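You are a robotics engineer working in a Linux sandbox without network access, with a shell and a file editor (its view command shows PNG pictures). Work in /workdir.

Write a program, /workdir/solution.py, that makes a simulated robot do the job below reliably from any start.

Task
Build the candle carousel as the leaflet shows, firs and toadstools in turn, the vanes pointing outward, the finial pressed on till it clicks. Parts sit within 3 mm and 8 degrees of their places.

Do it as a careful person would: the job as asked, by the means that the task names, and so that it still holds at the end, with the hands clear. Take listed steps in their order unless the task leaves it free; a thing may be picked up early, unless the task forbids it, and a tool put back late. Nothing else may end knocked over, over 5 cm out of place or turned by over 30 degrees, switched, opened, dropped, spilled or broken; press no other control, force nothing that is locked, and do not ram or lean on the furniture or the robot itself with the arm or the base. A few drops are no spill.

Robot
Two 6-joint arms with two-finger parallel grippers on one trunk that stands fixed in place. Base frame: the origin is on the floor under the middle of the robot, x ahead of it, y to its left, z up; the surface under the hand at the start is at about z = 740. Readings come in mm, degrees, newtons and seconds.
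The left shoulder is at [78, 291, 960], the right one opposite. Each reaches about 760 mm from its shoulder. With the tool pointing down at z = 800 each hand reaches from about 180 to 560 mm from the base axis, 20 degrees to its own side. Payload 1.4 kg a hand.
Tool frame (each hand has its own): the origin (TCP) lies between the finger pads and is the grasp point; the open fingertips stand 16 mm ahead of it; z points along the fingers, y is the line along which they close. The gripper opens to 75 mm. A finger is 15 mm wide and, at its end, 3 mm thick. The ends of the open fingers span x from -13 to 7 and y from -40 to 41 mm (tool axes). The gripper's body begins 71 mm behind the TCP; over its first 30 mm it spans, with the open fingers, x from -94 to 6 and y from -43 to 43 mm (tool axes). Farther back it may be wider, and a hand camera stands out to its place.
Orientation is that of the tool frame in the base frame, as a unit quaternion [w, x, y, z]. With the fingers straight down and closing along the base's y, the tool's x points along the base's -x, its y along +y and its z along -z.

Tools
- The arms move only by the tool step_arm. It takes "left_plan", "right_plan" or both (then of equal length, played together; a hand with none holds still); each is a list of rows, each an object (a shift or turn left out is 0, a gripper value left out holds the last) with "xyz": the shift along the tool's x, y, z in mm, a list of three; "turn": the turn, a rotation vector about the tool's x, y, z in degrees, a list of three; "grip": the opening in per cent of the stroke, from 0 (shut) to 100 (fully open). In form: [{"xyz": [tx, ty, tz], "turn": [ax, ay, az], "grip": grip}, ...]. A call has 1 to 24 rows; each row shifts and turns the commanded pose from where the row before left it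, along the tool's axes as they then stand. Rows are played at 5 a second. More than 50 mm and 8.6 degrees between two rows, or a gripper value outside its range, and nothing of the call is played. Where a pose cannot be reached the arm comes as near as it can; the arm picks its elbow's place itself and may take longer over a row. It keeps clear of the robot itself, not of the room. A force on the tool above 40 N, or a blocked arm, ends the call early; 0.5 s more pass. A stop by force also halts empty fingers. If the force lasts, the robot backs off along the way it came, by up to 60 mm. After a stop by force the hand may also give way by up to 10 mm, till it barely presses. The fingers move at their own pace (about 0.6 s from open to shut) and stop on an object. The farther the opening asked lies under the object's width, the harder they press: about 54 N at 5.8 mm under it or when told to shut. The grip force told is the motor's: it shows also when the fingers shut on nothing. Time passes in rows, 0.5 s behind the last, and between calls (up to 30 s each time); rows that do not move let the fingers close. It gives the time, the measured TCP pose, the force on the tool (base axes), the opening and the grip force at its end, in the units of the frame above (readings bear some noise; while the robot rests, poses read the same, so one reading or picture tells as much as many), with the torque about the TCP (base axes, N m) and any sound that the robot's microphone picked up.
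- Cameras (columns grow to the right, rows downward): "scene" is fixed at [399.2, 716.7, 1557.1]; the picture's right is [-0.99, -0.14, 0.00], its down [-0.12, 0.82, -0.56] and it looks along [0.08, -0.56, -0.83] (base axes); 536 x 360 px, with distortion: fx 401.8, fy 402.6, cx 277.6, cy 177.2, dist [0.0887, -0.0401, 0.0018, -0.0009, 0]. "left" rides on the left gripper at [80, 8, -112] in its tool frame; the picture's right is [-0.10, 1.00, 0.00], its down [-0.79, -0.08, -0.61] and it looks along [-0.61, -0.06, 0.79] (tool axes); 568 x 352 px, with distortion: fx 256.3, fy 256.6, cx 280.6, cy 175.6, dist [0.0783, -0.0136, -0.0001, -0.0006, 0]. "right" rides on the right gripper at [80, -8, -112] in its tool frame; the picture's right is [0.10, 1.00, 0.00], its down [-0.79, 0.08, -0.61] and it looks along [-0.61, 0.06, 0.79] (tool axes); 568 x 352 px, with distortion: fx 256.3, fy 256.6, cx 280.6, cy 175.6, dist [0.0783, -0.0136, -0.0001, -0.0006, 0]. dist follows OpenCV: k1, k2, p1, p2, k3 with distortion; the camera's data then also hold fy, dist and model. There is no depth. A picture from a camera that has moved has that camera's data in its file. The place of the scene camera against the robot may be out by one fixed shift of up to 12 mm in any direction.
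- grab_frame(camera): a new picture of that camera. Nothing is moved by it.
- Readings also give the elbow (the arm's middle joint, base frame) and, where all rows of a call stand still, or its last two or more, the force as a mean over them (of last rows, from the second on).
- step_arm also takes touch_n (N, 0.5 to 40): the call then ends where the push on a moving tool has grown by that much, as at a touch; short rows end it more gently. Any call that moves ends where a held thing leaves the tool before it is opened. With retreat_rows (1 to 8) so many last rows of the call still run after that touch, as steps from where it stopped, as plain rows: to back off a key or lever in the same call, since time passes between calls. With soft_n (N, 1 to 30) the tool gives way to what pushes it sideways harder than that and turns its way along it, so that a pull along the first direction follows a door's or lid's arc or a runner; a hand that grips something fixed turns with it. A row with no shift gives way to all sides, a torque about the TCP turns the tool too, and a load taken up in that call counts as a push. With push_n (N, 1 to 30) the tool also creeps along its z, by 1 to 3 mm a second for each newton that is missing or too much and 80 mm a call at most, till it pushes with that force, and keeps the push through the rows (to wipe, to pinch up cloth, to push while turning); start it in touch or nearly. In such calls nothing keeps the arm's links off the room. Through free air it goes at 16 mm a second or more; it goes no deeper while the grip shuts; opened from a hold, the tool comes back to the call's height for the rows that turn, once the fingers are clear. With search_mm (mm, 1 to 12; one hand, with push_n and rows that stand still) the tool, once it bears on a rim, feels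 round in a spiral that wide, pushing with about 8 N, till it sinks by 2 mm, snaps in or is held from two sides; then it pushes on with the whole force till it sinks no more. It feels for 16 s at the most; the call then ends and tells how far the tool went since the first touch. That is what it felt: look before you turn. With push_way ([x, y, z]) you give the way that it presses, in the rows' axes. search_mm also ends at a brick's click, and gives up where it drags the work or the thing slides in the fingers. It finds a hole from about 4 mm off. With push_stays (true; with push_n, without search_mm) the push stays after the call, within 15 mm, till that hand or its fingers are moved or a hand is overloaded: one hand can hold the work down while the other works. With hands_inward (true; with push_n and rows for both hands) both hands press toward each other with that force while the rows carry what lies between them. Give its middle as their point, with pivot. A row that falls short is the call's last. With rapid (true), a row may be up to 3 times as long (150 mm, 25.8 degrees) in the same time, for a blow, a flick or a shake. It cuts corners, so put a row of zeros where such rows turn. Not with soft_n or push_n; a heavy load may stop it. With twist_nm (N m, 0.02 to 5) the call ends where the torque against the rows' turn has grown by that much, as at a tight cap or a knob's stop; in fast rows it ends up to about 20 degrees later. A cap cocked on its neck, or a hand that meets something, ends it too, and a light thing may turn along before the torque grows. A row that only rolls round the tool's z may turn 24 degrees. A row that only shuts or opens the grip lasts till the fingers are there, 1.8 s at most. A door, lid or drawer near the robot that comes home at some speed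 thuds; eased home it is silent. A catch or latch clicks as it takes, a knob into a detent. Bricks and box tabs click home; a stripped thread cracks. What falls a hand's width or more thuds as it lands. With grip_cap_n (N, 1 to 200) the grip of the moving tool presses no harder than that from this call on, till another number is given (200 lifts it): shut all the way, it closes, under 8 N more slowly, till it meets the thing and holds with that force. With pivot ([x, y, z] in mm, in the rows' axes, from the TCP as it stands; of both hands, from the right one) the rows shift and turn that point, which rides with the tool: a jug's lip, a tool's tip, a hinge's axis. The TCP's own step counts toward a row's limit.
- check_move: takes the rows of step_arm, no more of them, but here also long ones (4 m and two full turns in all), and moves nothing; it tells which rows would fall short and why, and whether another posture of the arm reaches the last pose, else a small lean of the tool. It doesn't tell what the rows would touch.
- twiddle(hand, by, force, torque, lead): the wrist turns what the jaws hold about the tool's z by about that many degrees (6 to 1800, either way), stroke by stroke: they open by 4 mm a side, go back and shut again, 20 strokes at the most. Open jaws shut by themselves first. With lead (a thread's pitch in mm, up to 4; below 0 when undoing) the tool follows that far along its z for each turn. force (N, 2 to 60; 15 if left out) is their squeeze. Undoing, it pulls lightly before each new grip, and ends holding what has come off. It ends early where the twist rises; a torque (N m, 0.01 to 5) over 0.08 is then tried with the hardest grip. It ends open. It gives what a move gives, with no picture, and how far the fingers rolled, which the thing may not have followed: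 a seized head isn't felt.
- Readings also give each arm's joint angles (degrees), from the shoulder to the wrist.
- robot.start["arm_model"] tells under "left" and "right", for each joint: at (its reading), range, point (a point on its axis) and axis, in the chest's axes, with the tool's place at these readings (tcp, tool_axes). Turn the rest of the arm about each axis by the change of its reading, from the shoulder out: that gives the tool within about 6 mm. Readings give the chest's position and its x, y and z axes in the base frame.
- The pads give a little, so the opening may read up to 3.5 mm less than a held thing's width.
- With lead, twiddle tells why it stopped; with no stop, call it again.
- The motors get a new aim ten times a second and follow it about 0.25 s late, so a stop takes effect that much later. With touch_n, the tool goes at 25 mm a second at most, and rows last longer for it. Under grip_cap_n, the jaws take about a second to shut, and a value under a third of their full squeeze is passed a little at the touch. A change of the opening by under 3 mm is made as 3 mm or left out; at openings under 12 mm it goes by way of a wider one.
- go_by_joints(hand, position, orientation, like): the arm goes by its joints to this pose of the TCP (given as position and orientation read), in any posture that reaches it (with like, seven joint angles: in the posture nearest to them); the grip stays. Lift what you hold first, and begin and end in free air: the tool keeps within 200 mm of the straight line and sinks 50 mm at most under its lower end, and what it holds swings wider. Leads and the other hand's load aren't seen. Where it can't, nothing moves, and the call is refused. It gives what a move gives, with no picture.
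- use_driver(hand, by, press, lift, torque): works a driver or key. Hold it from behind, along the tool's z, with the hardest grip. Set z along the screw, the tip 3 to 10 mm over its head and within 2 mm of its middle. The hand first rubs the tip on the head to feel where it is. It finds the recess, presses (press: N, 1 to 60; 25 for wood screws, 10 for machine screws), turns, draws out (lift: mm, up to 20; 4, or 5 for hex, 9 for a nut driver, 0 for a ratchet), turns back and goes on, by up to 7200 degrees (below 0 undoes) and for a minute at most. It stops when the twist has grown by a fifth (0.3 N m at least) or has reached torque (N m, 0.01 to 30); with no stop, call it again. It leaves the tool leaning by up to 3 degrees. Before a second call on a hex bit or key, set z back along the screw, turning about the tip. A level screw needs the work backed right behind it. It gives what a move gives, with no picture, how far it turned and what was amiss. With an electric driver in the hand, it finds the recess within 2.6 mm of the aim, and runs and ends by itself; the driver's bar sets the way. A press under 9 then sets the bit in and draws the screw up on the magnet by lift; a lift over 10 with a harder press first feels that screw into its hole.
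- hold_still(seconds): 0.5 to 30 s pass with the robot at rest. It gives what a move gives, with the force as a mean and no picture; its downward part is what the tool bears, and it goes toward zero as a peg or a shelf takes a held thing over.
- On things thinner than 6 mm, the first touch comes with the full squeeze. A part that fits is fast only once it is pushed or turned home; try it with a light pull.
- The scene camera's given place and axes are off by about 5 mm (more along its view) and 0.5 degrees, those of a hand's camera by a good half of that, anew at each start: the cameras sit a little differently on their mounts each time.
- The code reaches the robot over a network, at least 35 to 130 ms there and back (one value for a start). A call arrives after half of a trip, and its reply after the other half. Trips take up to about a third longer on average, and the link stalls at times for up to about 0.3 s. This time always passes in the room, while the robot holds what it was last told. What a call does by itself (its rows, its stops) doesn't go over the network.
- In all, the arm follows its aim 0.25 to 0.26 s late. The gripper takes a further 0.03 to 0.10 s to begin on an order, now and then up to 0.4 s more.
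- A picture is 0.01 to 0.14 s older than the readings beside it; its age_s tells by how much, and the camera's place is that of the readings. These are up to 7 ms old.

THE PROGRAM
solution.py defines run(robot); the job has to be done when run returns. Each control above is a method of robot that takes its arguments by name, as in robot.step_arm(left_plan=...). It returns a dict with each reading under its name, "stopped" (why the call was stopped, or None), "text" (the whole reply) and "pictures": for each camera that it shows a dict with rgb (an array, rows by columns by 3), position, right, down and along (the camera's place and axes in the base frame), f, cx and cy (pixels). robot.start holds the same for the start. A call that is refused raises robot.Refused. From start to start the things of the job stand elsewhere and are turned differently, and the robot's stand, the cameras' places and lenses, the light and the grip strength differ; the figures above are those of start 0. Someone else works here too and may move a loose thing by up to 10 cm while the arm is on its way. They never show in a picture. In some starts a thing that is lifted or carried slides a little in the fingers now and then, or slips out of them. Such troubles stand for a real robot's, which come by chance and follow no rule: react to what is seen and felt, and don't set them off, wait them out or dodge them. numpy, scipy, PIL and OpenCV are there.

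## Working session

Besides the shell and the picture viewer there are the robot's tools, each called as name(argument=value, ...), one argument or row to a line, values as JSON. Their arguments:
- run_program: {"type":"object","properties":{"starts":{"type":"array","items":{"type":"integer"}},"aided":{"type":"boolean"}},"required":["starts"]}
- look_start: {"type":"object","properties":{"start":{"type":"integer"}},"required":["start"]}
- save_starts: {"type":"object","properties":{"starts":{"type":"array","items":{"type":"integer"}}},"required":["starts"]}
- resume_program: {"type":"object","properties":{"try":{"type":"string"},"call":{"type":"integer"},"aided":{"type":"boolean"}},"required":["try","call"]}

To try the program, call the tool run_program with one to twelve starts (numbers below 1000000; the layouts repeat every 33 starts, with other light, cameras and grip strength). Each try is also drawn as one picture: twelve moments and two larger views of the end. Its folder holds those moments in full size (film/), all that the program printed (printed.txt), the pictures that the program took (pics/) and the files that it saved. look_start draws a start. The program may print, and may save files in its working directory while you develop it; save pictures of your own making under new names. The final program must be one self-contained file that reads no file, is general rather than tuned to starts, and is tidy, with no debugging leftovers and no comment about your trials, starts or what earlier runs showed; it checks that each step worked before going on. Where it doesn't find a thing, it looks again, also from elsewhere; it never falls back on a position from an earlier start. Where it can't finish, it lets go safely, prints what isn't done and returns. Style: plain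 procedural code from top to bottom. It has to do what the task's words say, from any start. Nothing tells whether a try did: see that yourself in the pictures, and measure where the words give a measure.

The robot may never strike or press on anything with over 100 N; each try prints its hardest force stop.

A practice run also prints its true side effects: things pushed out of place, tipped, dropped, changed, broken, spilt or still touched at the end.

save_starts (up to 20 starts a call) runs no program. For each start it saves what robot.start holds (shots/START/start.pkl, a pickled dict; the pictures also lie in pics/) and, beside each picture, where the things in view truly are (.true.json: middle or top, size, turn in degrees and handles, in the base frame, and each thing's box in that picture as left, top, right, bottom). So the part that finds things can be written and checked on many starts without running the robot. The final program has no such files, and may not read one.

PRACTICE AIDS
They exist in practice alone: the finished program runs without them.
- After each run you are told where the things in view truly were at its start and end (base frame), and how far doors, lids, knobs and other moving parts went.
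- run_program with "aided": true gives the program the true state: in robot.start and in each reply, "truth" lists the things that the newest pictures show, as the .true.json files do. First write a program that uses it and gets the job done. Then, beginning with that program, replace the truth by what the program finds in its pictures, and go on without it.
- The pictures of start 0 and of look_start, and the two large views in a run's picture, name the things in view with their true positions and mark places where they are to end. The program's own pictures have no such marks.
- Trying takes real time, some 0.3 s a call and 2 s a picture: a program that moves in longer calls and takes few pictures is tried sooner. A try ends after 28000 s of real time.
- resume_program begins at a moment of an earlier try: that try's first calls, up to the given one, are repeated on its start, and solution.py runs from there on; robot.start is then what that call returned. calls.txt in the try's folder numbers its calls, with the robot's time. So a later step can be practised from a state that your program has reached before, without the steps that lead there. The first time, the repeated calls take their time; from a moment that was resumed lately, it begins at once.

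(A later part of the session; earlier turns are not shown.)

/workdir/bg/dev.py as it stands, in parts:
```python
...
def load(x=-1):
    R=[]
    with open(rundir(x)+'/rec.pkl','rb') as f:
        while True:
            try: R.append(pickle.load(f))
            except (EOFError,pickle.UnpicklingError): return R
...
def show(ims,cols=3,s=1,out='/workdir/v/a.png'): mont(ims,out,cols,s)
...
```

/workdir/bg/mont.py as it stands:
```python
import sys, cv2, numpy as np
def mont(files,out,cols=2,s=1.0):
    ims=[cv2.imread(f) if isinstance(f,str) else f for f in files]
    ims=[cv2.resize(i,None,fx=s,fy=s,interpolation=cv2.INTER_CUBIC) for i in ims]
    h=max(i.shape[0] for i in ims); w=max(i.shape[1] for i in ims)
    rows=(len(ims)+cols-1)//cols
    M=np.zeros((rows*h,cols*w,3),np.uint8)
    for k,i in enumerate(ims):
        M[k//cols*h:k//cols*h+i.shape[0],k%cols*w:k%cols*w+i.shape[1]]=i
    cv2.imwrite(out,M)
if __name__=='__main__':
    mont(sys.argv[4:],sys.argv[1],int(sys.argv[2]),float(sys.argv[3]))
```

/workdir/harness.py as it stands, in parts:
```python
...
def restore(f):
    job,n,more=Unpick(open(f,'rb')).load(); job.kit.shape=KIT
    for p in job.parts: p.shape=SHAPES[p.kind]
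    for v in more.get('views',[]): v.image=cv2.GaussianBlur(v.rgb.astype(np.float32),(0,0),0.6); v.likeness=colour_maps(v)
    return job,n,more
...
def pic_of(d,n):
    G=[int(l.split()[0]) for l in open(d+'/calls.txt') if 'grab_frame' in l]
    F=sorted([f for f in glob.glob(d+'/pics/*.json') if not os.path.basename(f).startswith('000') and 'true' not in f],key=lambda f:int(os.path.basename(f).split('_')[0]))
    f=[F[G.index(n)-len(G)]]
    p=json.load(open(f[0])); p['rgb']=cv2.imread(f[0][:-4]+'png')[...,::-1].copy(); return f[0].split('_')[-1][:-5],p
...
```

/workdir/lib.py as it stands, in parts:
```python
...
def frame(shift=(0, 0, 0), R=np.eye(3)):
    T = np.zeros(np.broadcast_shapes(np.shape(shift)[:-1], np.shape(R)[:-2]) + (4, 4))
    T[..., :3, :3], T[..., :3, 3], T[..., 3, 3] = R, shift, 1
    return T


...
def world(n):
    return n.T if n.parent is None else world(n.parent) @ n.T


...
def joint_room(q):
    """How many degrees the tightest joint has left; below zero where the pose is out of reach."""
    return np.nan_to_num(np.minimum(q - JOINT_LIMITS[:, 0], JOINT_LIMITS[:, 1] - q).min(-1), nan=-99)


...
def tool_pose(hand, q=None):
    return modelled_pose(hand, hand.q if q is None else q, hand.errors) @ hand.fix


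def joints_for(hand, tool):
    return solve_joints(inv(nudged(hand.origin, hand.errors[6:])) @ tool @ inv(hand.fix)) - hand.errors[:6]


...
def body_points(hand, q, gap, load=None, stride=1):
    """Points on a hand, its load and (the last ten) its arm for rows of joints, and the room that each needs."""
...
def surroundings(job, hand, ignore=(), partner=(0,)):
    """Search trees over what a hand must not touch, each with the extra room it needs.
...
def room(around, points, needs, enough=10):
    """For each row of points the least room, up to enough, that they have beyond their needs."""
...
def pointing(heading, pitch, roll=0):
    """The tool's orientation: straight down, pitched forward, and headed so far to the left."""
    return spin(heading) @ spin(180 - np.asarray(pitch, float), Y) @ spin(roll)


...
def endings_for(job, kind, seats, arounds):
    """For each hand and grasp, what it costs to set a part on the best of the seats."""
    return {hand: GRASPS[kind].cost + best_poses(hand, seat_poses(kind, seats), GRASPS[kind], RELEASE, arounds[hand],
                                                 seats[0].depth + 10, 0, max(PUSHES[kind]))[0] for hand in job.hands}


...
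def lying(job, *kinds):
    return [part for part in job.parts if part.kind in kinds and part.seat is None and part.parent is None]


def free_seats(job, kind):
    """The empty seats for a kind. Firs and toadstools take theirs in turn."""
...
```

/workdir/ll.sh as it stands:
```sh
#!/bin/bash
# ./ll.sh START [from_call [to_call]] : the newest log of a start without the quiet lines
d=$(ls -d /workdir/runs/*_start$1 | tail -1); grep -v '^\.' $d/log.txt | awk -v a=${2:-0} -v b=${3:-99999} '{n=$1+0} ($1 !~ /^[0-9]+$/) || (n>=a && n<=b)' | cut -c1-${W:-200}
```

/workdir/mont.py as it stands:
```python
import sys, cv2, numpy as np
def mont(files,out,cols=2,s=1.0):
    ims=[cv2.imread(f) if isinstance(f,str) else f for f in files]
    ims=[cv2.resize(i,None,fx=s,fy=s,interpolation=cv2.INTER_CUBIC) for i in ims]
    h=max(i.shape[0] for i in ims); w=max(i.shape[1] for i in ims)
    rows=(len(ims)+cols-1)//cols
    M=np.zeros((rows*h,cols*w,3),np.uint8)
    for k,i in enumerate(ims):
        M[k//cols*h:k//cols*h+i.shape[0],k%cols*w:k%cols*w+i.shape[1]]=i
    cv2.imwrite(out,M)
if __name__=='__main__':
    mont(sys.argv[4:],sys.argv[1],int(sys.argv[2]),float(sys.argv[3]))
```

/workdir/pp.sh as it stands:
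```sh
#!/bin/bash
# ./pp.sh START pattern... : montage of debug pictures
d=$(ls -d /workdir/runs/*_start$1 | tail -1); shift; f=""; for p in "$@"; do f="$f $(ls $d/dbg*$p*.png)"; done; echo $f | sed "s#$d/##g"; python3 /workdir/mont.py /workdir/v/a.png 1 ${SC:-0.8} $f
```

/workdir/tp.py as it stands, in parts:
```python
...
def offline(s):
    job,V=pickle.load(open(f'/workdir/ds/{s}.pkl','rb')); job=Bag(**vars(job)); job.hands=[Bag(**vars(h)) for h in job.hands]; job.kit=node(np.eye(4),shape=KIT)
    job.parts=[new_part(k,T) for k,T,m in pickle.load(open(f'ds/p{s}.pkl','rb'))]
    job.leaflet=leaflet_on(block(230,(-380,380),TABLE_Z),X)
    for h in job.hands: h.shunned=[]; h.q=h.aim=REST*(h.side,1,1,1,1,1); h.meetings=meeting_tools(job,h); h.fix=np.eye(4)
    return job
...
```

View /workdir/v/a.png

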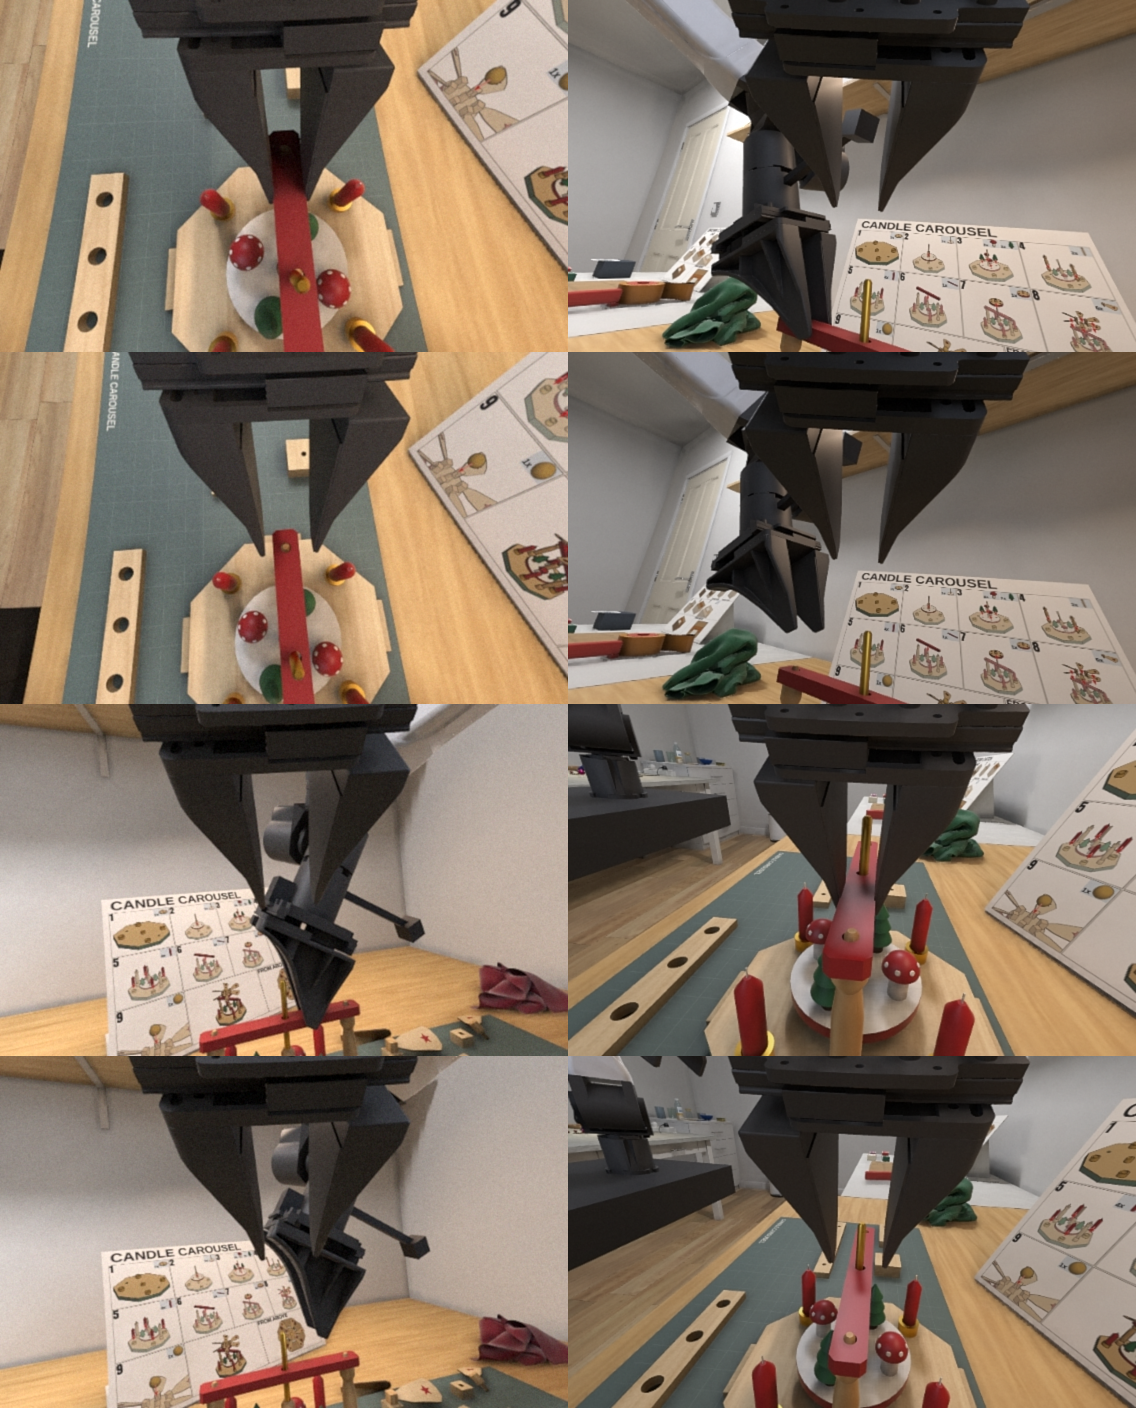

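```bash
cd /workdir; ./ll.sh 97 | grep -vE ' hold | reached | before |find_held| -- |line_up|entry|pushed' | cut -c1-150 | tail -32; echo; ./ll.sh 84 | grep -vE ' hold | reached | before |find_held| -- |look ' | cut -c1-150 | awk '/SETBACK/{for(i=3;i>0;i--) if(b[i]!="") print b[i]; print; b[1]=b[2]=b[3]=""; next}{b[3]=b[2];b[2]=b[1];b[1]=$0}' | head -80
```

```text
 604 left candle 0.85 143 [0.7 0.4 -0.2 0.1 -0.3 0.3] []
 604 fetch candle right 0 inf 30 at[-0.3 -0.17 46.97] w13.8 tilt10 [-163. -75. 32.] 0
 618 deliver candle right inf None
 623 SETBACK the candle cannot be set from this grasp
 631 fetch candle right 7 inf 11 at[8. 0. 45.] w13.8 tilt90 [-198. -271. 8.] 90
 650 deliver candle right inf None
 655 SETBACK the candle cannot be set from this grasp
 664 fetch candle right 23 87.0 11 at[8. 0. 45.] w13.8 tilt90 [-120. -140. 7.] 89
 683 deliver candle right inf None
 688 SETBACK the candle cannot be set from this grasp
 697 fetch candle right 18 87.0 9 at[7.88 0. 43.61] w13.8 tilt100 [-159. -236. 7.] 89
 716 deliver candle right inf None
 721 SETBACK the candle cannot be set from this grasp
 729 fetch candle right 8 inf 13 at[7.88 0. 46.39] w13.8 tilt80 [-154. -270. 8.] 88
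 748 deliver candle right inf None
 753 SETBACK the candle cannot be set from this grasp
 761 fetch candle right 12 inf 9 at[7.4 -2.69 43.61] w13.8 tilt100 [-160. -259. 7.] 89
 780 deliver candle right inf None
 786 SETBACK the candle cannot be set from this grasp
 794 fetch candle right 8 inf 47 at[7.88 -1.39 45. ] w13.8 tilt90 [-173. -281. 7.] 88
 813 deliver candle right inf None
 819 SETBACK the candle cannot be set from this grasp
 827 fetch candle right 11 84.0 13 at[7.76 1.37 46.39] w13.8 tilt80 [-196. -288. 8.] 90
 846 deliver candle right inf None
 852 SETBACK the candle cannot be set from this grasp
 861 fetch candle right 16 inf 11 at[8. 0. 45.] w13.8 tilt90 [-165. -280. 7.] 89
 881 deliver candle right inf None
 886 SETBACK the candle cannot be set from this grasp
 894 fetch candle right 13 83.0 13 at[7.4 -2.69 46.39] w13.8 tilt80 [-136. -252. 8.] 89
 913 deliver candle right inf None
 918 SETBACK the candle cannot be set from this grasp
 919 END 1247s

 132 left toadstool 0.76 134 [0.4 -0. 0.3 0.3 -0.4 9.4] [([0.34, -0.72, 7.9 , -2.23, -0.56, 11.72])]
 132 fetch toadstool left 1 6.0 30 at[0.34 -0.94 30.73] w24.8 tilt30 [-167. 352. 20.] 0
 144 deliver toadstool left 4.6 None
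 147 SETBACK the right camera cannot see the place of the toadstool
 302 line_up [1.1 -0.7 4.6] [-1. 1.3 -0.9] [-2.1 0.1 4. ] [0.9 1.6 4.9] [-0.1 -0.3 4.8] [-2.3 0.1 4.7] [-0.5 0.5 4. ]
 305 entry [0.4 0.6 1.3] [-7.3 1.2 2.6]
 308 entry [1. 1. 1.2] [-3.7 0.9 1. ]
 312 SETBACK the left hand cannot reach its goal
 355 line_up [2.7 -0.7 5. ] [-3.8 1.5 -0.6] [0.9 0.2 -0.7] [-0.5 1. -0.6] [2.7 -1. -0.6] [0.1 -0. -0.8]
 358 entry [0.8 -0. 1.5] [-1.2 -0.6 1.8]
 361 entry [0.3 -0.5 1.2] [4.9 0.5 1.6]
 364 SETBACK the left hand cannot reach its goal
 365 deliver fir left inf (103, 'at[0. -0. 2.5] w11.6 tilt180')
 392 deliver fir right inf (69, 'at[3.29 1.2 36.56] w20.4 tilt30')
 424 deliver fir left inf (91, 'at[2.57 -4.45 4.37] w11.6 tilt140')
 438 SETBACK the right hand did not get the fir
 439 deliver fir left inf (88, 'at[2. -3.46 3.57] w11.6 tilt150')
 466 SETBACK the right hand did not get the fir
 473 SETBACK it is not to be seen how the fir sits in the hand
 889 deliver beam right 2.2 None
 894 spin turntable 0.0 [0.25 0.45 0.45 0.45] 0.45
 900 line_up [-1.4 1.4 2.8] [-0.4 0.5 1.6]
 900 SETBACK the right hand was stopped on its way down
 901 deliver beam right 17.0 None
 906 spin turntable 0.0 [0.25 0.44 0.45 0.45] 0.45
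 919 line_up [-0.4 -0.6 4.4] [-1.1 1.6 -0.5] [0.6 -1.4 -1.3] [0. -0.1 -0.5]
 919 SETBACK the right hand was stopped on its way down
 920 deliver beam right 31.8 None
 941 line_up [-1.9 0. 3.1] [1. 0.5 6.4] [-1.4 0.4 -4. ] [-1.2 0.2 -3.9] [0.5 0.1 1.1]
 941 SETBACK the right hand was stopped on its way down
 942 deliver beam right 46.6 (31, 'at[-33.04 -0. -2.25] w18 tilt130')
 967 deliver beam left 2.6 None
 981 line_up [0.3 2.2 0.4] [0.7 1.3 1.2] [0.1 0.1 0.9]
 981 SETBACK the left hand was stopped on its way down
 1025 line_up [8. -6.7 31.5] [7.7 -7.3 31.4] [7.4 -6.7 31.4] [7.4 -1.2 30.7] [8.9 9.8 24.4] [8.2 15.7 22.8] [5.1 38. -12. ]
 1028 entry [5.1 38.1 -10.4] [-2.3 4.4 4.1]
 1032 pushed 3 [6. 40.1 -2. -49.4 -3. -2.4] [1.1 3.4 5.7] False [-23. 56. -39. 64. -7. 67.]
 1034 SETBACK the beam does not go home
 1035 deliver beam left inf (51, 'at[-54.87 -0. 0.91] w18 tilt110')
 1060 SETBACK the right hand did not get the beam
 1061 deliver beam left inf (49, 'at[-54.87 -0. 0.91] w18 tilt110')
 1085 SETBACK the right hand did not get the beam
 1086 deliver beam left inf (49, 'at[-54.87 -0. 0.91] w18 tilt110')
 1102 SETBACK the right hand did not get the beam
 1155 line_up [1.1 0.6 7.3] [-0.5 -0.5 -1.4]
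 1158 entry [-2.6 -1.2 3. ] [2.4 0.7 -0.4]
 1162 pushed 3 [-3. -4.1 18. -2.1 2.4 -0.9] [-1. -0.3 -0.7] False [19. 52. -21. 24. 61. -44.]
 1165 SETBACK the beam does not go home
 1210 line_up [4.6 3.7 31.7] [3.1 5. 31.6] [2.4 3.4 31.5] [3.4 -4.5 4. ] [3.9 -3.3 -4.6] [2.5 -3.1 -7.5] [0.8 -2.6 -7.2]
 1213 entry [-2.9 -4. -4.3] [-2.1 -1.3 3.4]
 1217 pushed 3 [-2.5 -4.4 6.9 4.5 4.2 -1.1] [-2.3 -0.2 4.8] False [23. 59. -41. 49. 47. -53.]
 1219 SETBACK the beam does not go home
```

```bash
cd /workdir; cat tp.py; ls ds | head
```

```text
from dev import *
def offline(s):
    job,V=pickle.load(open(f'/workdir/ds/{s}.pkl','rb')); job=Bag(**vars(job)); job.hands=[Bag(**vars(h)) for h in job.hands]; job.kit=node(np.eye(4),shape=KIT)
    job.parts=[new_part(k,T) for k,T,m in pickle.load(open(f'ds/p{s}.pkl','rb'))]
    job.leaflet=leaflet_on(block(230,(-380,380),TABLE_Z),X)
    for h in job.hands: h.shunned=[]; h.q=h.aim=REST*(h.side,1,1,1,1,1); h.meetings=meeting_tools(job,h); h.fix=np.eye(4)
    return job
class Took(Exception): pass
if __name__=='__main__':
 only=[a for a in sys.argv[1:] if not a.isdigit()]
 def tk(job,pick): job.res=pick
 def tw(job,wheel,deg): wheel.T=wheel.T@spin(deg); job.res='T'
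 lib.take,lib.turn_wheel=tk,tw
 for s in [int(a) for a in sys.argv[1:] if a.isdigit()]:
    job=offline(s); out=f'{s} {-job.stand.T[:2,3].round()}:'; t=time.time()
    for step in STEPS:
        show_=not only or step[0] in only
        if show_: out+=' '+step[0][:3]
        for _ in range(30):
            kinds=[k for k in step if lying(job,k)]
            if not kinds: break
            pl=Bag(part=lying(job,*kinds)[0],onward=99)
            if show_:
                before=list(job.parts)
                try: fetch(job,kinds)
                except Setback:
                    p=[p for p in before if p not in job.parts][0]; out+=f' FAIL({apply(p.T,p.shape.middle).round().tolist()})'; continue
                if job.res=='T': out+=' T'; continue
                pl=job.res; out+=f' {pl.hand.name[0]}{"s"*(pl.number is None)}{pl.effort:.0f}+{pl.onward:.0f}'
            S=free_seats(job,pl.part.kind); k=int(np.argmin(np.abs([(340-np.degrees(np.arctan2(*world(x)[1::-1,3])))%360-180 for x in S])))
            if pl.onward<SWAP_COST:
                pl.hand.held=pl.part; pl.part.T=inv(pl.T); pl.hand.width=pl.width; k=S.index(plan_seating(job,pl.hand,S).seat); pl.hand.held=None
            g=S[k]; pl.part.T,pl.part.parent,pl.part.seat=g.T@(spin(RANDOM.uniform(0,360)) if pl.part.kind in WHEELS else np.eye(4)),g.parent,g
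    print(out,f'{time.time()-t:.0f}s',flush=True)
0.pkl
1.pkl
10.pkl
11.pkl
12.pkl
13.pkl
14.pkl
15.pkl
16.pkl
17.pkl
```

```bash
cd /workdir; export OMP_NUM_THREADS=1 OPENBLAS_NUM_THREADS=1; cat > t.py <<'E'
from tp import *
def seat_all(job,kinds):
    for k in kinds:
        for p in lying(job,k):
            g=free_seats(job,k)[0]; p.T,p.parent,p.seat=g.T.copy(),g.parent,g
for s in map(int,sys.argv[1:]):
    job=offline(s); seat_all(job,['turntable','fir','toadstool','pillar']); out=f'{s} {-job.stand.T[:2,3].round()} {np.degrees(np.arctan2(job.stand.T[1,0],job.stand.T[0,0])):.0f}'
    for cup in (0,3):
      best=[]
      for h in job.hands:
        n=60000; z=RANDOM.uniform(35,54,n); dep=RANDOM.uniform(0,11,n); pit=RANDOM.uniform(-20,90,n); hd=RANDOM.uniform(-110,110,n)
        T=frame(CUPS[cup]+np.outer(z+BASE_TOP,UP))@pointing(hd,pit)@frame(np.outer(dep,-UP))
        jr=np.min([joint_room(joints_for(h,t)) for t in (T,at(0,0,26)@T,T@at(0,0,-20))],0)
        k=np.nonzero(jr>-4)[0][:3000]
        if len(k):
            ar=surroundings(job,h,partner=())
            sp=np.concatenate([room(ar,*body_points(h,joints_for(h,T[k[i:i+300]]),13.8+9,None,3)) for i in range(0,len(k),300)])
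            sc=np.minimum(jr[k]/2,sp); j=sc.argmax(); i=k[j]
            best.append((sc[j],f'{h.name[0]} jr{jr[i]:.0f} sp{sp[j]:.1f} z{z[i]:.0f} d{dep[i]:.0f} p{pit[i]:.0f} h{hd[i]:.0f} {joints_for(h,T[i]).round().astype(int).tolist()}'))
      out+=f'\n   cup{cup} '+(max(best)[1] if best else 'none')
    print(out)
E
python3 - <<'E'
from tp import *
for s in range(33):
    job,V=pickle.load(open(f'/workdir/ds/{s}.pkl','rb')); print(s,-job.stand.T[:2,3].round(),round(np.degrees(np.arctan2(job.stand.T[1,0],job.stand.T[0,0]))),end=' | ')
E
echo; python3 t.py 31 5 1 18
```

```text
0 [437.  66.] 0 | 1 [537.  14.] 0 | 2 [390. 165.] 0 | 3 [486. 165.] 0 | 4 [538.  17.] 0 | 5 [588.  16.] 0 | 6 [537.  17.] 0 | 7 [439. 164.] 0 | 8 [538. 165.] 0 | 9 [488. 113.] 0 | 10 [537. 164.] 0 | 11 [488.  65.] 0 | 12 [537.  14.] 0 | 13 [437.  66.] 0 | 14 [488.  65.] 0 | 15 [437.  65.] 0 | 16 [538. -35.] 0 | 17 [489.  12.] 0 | 18 [537.  65.] 0 | 19 [437. 113.] 0 | 20 [487.  64.] 0 | 21 [540. -32.] 0 | 22 [438. 116.] 0 | 23 [538.  66.] 0 | 24 [587.  66.] 0 | 25 [488.  15.] 0 | 26 [538. 113.] 0 | 27 [438.  65.] 0 | 28 [537.  66.] 0 | 29 [487. -35.] 0 | 30 [487. 117.] 0 | 31 [542. -37.] -12 | 32 [586.  15.] 0 | 
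31 [542. -37.] -12
   cup0 l jr27 sp10.0 z49 d10 p39 h-89 [-10, 56, -30, 45, -35, 66]
   cup3 r jr21 sp4.7 z52 d10 p64 h66 [20, 68, -37, 14, 50, -32]
5 [588.  16.] -0
   cup0 l jr15 sp9.0 z53 d7 p65 h-74 [-10, 67, -35, 15, -55, 45]
   cup3 r jr24 sp9.5 z53 d11 p60 h71 [14, 65, -34, 14, 47, -36]
1 [537.  14.] 0
   cup0 l jr19 sp9.4 z50 d6 p57 h-81 [-12, 63, -33, 33, -52, 53]
   cup3 r jr21 sp10.0 z49 d7 p58 h78 [15, 66, -37, 31, 48, -46]
18 [537.  65.] -0
   cup0 l jr25 sp10.0 z52 d8 p50 h-80 [-9, 59, -32, 42, -46, 64]
   cup3 r jr21 sp10.0 z49 d9 p60 h80 [20, 67, -37, 24, 49, -41]
```

```bash
cd /workdir; export OMP_NUM_THREADS=1 OPENBLAS_NUM_THREADS=1; cat > t2.py <<'E'
from harness import *
job,n,_=restore('runs/025_start97/ck0604.pkl')
print([(p.kind,world(p)[:3,3].round().tolist()) for p in job.parts if p.seat is not None])
S_=free_seats(job,'candle'); print([world(s)[:3,3] for s in S_], job.leaflet.data[[0,-50]], job.stand.T[:3,3])
for h in job.hands:
    n=60000; z=RANDOM.uniform(35,54,n); dep=RANDOM.uniform(0,11,n); pit=RANDOM.uniform(-20,90,n); hd=RANDOM.uniform(-110,110,n)
    T=frame(world(S_[0])[:3,3]+np.outer(z,UP))@pointing(hd,pit)@frame(np.outer(dep,-UP))
    jr=np.min([joint_room(joints_for(h,t)) for t in (T,at(0,0,26)@T,T@at(0,0,-45))],0)
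    k=np.nonzero(jr>-4)[0][:3000]
    print(h.name,(jr>-4).sum(),h.errors.round(1))
    if len(k):
        ar=surroundings(job,h,partner=())
        sp=np.concatenate([room(ar,*body_points(h,joints_for(h,T[k[i:i+300]]),13.8+9,None,3)) for i in range(0,len(k),300)])
        sc=np.minimum(jr[k]/2,sp)
        for j in np.argsort(-sc)[:5]:
            i=k[j]; print(f'{h.name[0]} jr{jr[i]:.0f} sp{sp[j]:.1f} z{z[i]:.0f} d{dep[i]:.0f} p{pit[i]:.0f} h{hd[i]:.0f} {joints_for(h,T[i]).round().astype(int).tolist()}')
ar={h:surroundings(job,h,partner=()) for h in job.hands}
print([e.round() for e in endings_for(job,'candle',S_,ar).values()])
E
python3 t2.py; ./ll.sh 97 | grep -E 'fetch candle|left candle' | head -6 | cut -c1-130
```

```text
[('candle', [55.0, 53.0, 17.0]), ('candle', [-53.0, 54.0, 18.0]), ('candle', [-53.0, -54.0, 18.0]), ('pillar', [-0.0, 68.0, 5.0]), ('pillar', [0.0, -68.0, 5.0]), ('toadstool', [-6.0, 33.0, 34.0]), ('toadstool', [7.0, -32.0, 34.0]), ('fir', [32.0, 7.0, 35.0]), ('fir', [-32.0, -6.0, 35.0]), ('turntable', [0.0, 0.0, 8.0])]
[array([ 53.85, -53.85,  17.7 ])] [[ 221.66 -329.45   -9.  ]
 [ 243.63   99.45   -9.  ]] [-542.84   38.45 -747.5 ]
left 16900 [ -0.7   0.7   0.2   0.6  -0.9  -3.9  24.  -13.3  -0.1  -0.2  -0.7  -2. ]
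l jr13 sp1.2 z50 d6 p33 h-53 [-25, 64, -43, 36, -8, 17]
l jr6 sp1.1 z46 d11 p31 h-52 [-26, 66, -48, 41, -7, 17]
l jr21 sp1.1 z52 d8 p35 h-45 [-26, 60, -35, 30, -4, 10]
l jr16 sp0.4 z48 d7 p34 h-49 [-26, 62, -40, 34, -6, 13]
l jr10 sp0.4 z42 d11 p32 h-54 [-25, 65, -45, 39, -8, 18]
right 12304 [  0.1   0.5  -0.3  -3.1  -0.5  -2.1  -8.2 -13.6   3.2  -0.3  -0.2   0.2]
r jr10 sp4.9 z50 d7 p62 h68 [21, 73, -48, 23, 50, -35]
r jr8 sp3.6 z54 d6 p61 h68 [21, 73, -49, 26, 49, -36]
r jr7 sp3.9 z54 d5 p62 h68 [21, 74, -51, 26, 50, -36]
r jr19 sp2.0 z53 d4 p65 h66 [21, 70, -40, 13, 50, -31]
r jr4 sp2.0 z54 d2 p61 h68 [21, 75, -54, 28, 49, -36]
[array([inf, inf, inf, inf, inf, inf, inf, inf, inf, inf, inf, inf, inf, inf, inf, inf, inf, inf, inf, inf, inf, inf, inf, inf, inf, inf, inf, inf, inf, inf, inf, inf,
       inf, inf, inf, inf, inf, inf, inf, inf, inf, inf, inf, inf, inf, inf, inf, inf, inf, inf, inf, inf, inf, inf, inf, inf, inf, inf, inf, inf, inf, inf, inf, inf,
       inf, inf, inf, inf, inf, inf, inf, inf, inf, inf, inf, inf, inf, inf, inf, inf, inf, inf, inf, inf, inf, inf, inf, inf, inf, inf, inf, inf, inf, inf, inf, inf,
       inf, inf, inf, inf, inf, inf, inf, inf, inf, inf, inf, inf, inf, inf, inf, inf, inf, inf, inf, inf]), array([inf, inf, inf, inf, inf, inf, inf, inf, inf, inf, inf, inf, inf, inf, inf, inf, inf, inf, inf, inf, inf, inf, inf, inf, inf, inf, inf, inf, inf, inf, inf, inf,
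       inf, inf, inf, inf, inf, inf, inf, inf, inf, inf, inf, inf, inf, inf, inf, inf, inf, inf, inf, inf, inf, inf, inf, inf, inf, inf, inf, inf, inf, inf, inf, inf,
       inf, inf, inf, inf, inf, inf, inf, inf, inf, inf, inf, inf, inf, inf, inf, inf, inf, inf, inf, inf, inf, inf, inf, inf, inf, inf, inf, inf, inf, inf, inf, inf,
       inf, inf, inf, inf, inf, inf, inf, inf, inf, inf, inf, inf, inf, inf, inf, inf, inf, inf, inf, inf])]
 467 fetch candle left 0 0.0 32 at[-0.44 0.52 46.88] w13.8 tilt20 [-163. -25. 32.] 0
 508 left candle 0.88 92 [0.7 -0.6 -0.3 -0.5 -0.7 0.2] []
 508 fetch candle left 0 0.0 34 at[-0.77 0.64 46.73] w13.8 tilt30 [-163. 75. 32.] 0
 554 left candle 0.84 120 [0.7 -0.5 0.3 -0.8 -0.5 0.1] []
 554 fetch candle right 0 0.0 36 at[-0.98 -0.83 46.53] w13.8 tilt40 [-163. 25. 32.] 0
 604 left candle 0.85 143 [0.7 0.4 -0.2 0.1 -0.3 0.3] []
```

```bash
cd /workdir; W=160 ./ll.sh 84 270 365 | grep -v find_held | head -50; W=160 ./ll.sh 84 870 902
```

```text
 271 reached fir 0.8 [0.8 1. 1.7]
 274 hold fir [(0.47)] 113 23.1 [1. -0.6 -0.2 -2.9 -5.7 -1.8]
 274 -- 396s cpu97 472MB 4 seated
 275 hold fir [(0.48)] 110 23.1 [0.2 0.1 0.2 -0.1 -2.2 0.1]
 275 deliver fir left 4.8 None
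 280 hold fir [(0.48), (0.54)] 221 23.1 [-0.5 -0. 1. 2. 0.2 1.6]
 280 hold fir [(0.48), (0.54)] 213 23.1 [0.1 0.1 -0. 0.4 -0.4 0.5]
 284 hold fir [(0.45), (0.49)] 206 23.1 [-0.1 0.3 0.2 0.5 -0.2 0.4]
 287 hold fir [(0.45), (0.53)] 194 23.1 [0.3 -0. -0.4 -0.2 0. -0.2]
 290 hold fir [(0.48), (0.51)] 196 23.1 [0.2 -0.1 -0.2 -0.2 0.1 -0.2]
 293 hold fir [(0.47), (0.56)] 198 23.1 [0. 0.1 -0. 0.1 -0.2 0.1]
 296 hold fir [(0.49), (0.56)] 202 23.1 [-0. -0. -0. 0.1 0.1 0.1]
 299 hold fir [(0.48), (0.54)] 200 23.1 [-0. -0. 0.1 0.1 -0.2 0.1]
 302 hold fir [(0.47), (0.54)] 198 23.1 [-0. 0. 0.1 -0. 0. -0. ]
 302 line_up [1.1 -0.7 4.6] [-1. 1.3 -0.9] [-2.1 0.1 4. ] [0.9 1.6 4.9] [-0.1 -0.3 4.8] [-2.3 0.1 4.7] [-0.5 0.5 4. ]
 305 hold fir [(0.46), (0.51)] 187 23.1 [0. 0.1 -0. -0. -0.2 0. ]
 305 entry [0.4 0.6 1.3] [-7.3 1.2 2.6]
 308 hold fir [(0.44), (0.47)] 190 23.1 [-0.1 -0. 0.2 0.4 0. 0.3]
 308 entry [1. 1. 1.2] [-3.7 0.9 1. ]
 312 SETBACK the left hand cannot reach its goal
 312 -- 434s cpu103 472MB 4 seated
 313 hold fir [(0.5)] 112 23.1 [0.3 -0. -0.5 -1. -0.5 -0.8]
 313 deliver fir left 11.4 None
 318 hold fir [(0.47), (0.53)] 198 23.1 [0. -0.2 -0.2 -1. 0.5 -1. ]
 318 hold fir [(0.47), (0.54)] 192 23.1 [-0.1 -0. 0.1 -0.2 0.3 -0.2]
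 321 hold fir [(0.47), (0.56)] 206 23.1 [-0.3 -0.1 0.4 0.5 0.3 0.3]
 324 hold fir [(0.44), (0.6)] 208 23.1 [-0.1 0.1 0.2 0.3 -0.1 0.2]
 324 line_up [2.4 -0.2 5.7] [0.4 -0.1 2.2]
 327 hold fir [(0.44), (0.47)] 206 23.1 [0. 0.3 -0. -0.1 -0.4 0. ]
 327 entry [-0.5 0.8 1. ] [-2.7 0.6 2. ]
 330 hold fir [(0.44), (0.58)] 219 23.1 [0. -0.2 0.1 0.3 0.6 0.2]
 330 entry [1.4 0.1 1.3] [-0.3 1.3 3.3]
 337 hold fir [(0.46), (0.56)] 231 23.1 [-0. -0.4 0.1 -0.1 0.2 -0.2]
 341 hold fir [(0.45), (0.61)] 217 23.1 [-0.1 0.4 0.2 -0.2 -0.1 -0.1]
 345 hold fir [(0.45), (0.61)] 221 23.1 [-0. -0.1 -0. -0.1 0.1 -0.1]
 348 hold fir [(0.44), (0.63)] 222 23.1 [0. -0.1 -0.1 -0.2 -0.1 -0.2]
 352 hold fir [(0.37), (0.58)] 233 23.1 [-0. -0.8 0.1 0.2 1.1 -0. ]
 355 hold fir [(0.43), (0.62)] 223 23.1 [0.1 1. -0.1 -0.2 -1. 0.1]
 355 line_up [2.7 -0.7 5. ] [-3.8 1.5 -0.6] [0.9 0.2 -0.7] [-0.5 1. -0.6] [2.7 -1. -0.6] [0.1 -0. -0.8]
 358 hold fir [(0.44), (0.63)] 221 23.1 [-0. -0.1 0.1 0.1 0. 0.1]
 358 entry [0.8 -0. 1.5] [-1.2 -0.6 1.8]
 361 hold fir [(0.44), (0.65)] 234 23.1 [-0.1 -0.1 0.1 -0.2 0.2 -0.2]
 361 entry [0.3 -0.5 1.2] [4.9 0.5 1.6]
 364 SETBACK the left hand cannot reach its goal
 364 -- 494s cpu111 472MB 4 seated
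 365 hold fir [(0.5)] 112 23.1 [0.7 0.2 -1.1 0.5 -1. 0.5]
 365 deliver fir left inf (103, 'at[0. -0. 2.5] w11.6 tilt180')
 874 hold beam [(0.87), (0.77)] 170 16.9 [-0.1 -0.1 0.1 -0.5 -0.2 -0.1]
 878 hold beam [(0.88), (0.84)] 176 16.9 [0. 0.1 -0.2 0.3 0.9 0. ]
 878 reached beam 1 [0.8 1.9 1.3]
 886 hold beam [(0.86), (0.87)] 256 16.9 [0.4 0. -0.7 0. 0. -0.2]
 888 -- 1220s cpu303 472MB 11 seated
 889 hold beam [(0.86)] 41 16.9 [0.3 0. -0.4 -0.3 0. 0.4]
 889 deliver beam right 2.2 None
 894 hold beam [(0.83), (0.81)] 263 16.9 [-0.2 0.1 0.3 0.2 0.1 -0.3]
 894 spin turntable 0.0 [0.25 0.45 0.45 0.45] 0.45
 894 hold beam [(0.83), (0.81)] 263 16.9 [-0. 0. -0. 0. -0. -0.1]
 900 line_up [-1.4 1.4 2.8] [-0.4 0.5 1.6]
 900 SETBACK the right hand was stopped on its way down
 900 -- 1234s cpu305 472MB 11 seated
 901 hold beam [(0.84)] 41 16.9 [0.3 0. -0.4 -0.2 -0. 0.1]
 901 deliver beam right 17.0 None
```

```bash
cd /workdir; ./pp.sh 84 0278 0279 028 029 0322 0323 0324 0325 0326 0327 0328 2>/dev/null; ls runs/025_start84/dbg0[23]*
```

```text
dbg0280_over.png
runs/025_start84/dbg0202_took.png
runs/025_start84/dbg0207_over.png
runs/025_start84/dbg0260_left.png
runs/025_start84/dbg0274_took.png
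runs/025_start84/dbg0280_over.png
runs/025_start84/dbg0318_over.png
runs/025_start84/dbg0383_swap.png
```

```bash
cd /workdir; export OMP_NUM_THREADS=1; cat > t.py <<'E'
from harness import *
d='/workdir/runs/025_start84'
ims=[]
for n in (307,308,360,361):
    name,p=pic_of(d,n); im=cv2.cvtColor(p['rgb'],cv2.COLOR_RGB2BGR)[::-1,::-1].copy(); ims.append(im)
ims+=[cv2.resize(cv2.imread(d+'/dbg0280_over.png')[:,k:k+600],(568,284)) for k in (0,600)]
show(ims,2,1)
job,n,_=restore(d+'/sb0900.pkl')
h=job.hands[1]; print(h.q,h.aim, joints_for(h,tool_pose(h)), joints_for(h,at(0,0,-7)@tool_pose(h)))
job,n,_=restore(d+'/sb0312.pkl')
h=job.hands[0]; print(h.q,h.aim, joints_for(h,tool_pose(h)), joints_for(h,at(0,0,-7)@tool_pose(h)))
E
python3 t.py
```

```text
[ 23.48  55.52 -39.36  40.65  52.67 -46.66] [ 23.37  55.91 -38.58  39.65  52.96 -46.75] [ 23.48  55.52 -39.36  40.65  52.67 -46.66] [ 23.49  55.66 -38.03  39.17  52.67 -46.65]
[ -8.59  75.46 -57.91  68.43 -41.2  -88.65] [ -8.65  74.48 -56.32  67.64 -41.12 -88.64] [ -8.59  75.46 -57.91  68.43 -41.2  -88.65] [ -8.59  75.85 -57.1   67.23 -41.2  -88.65]
```

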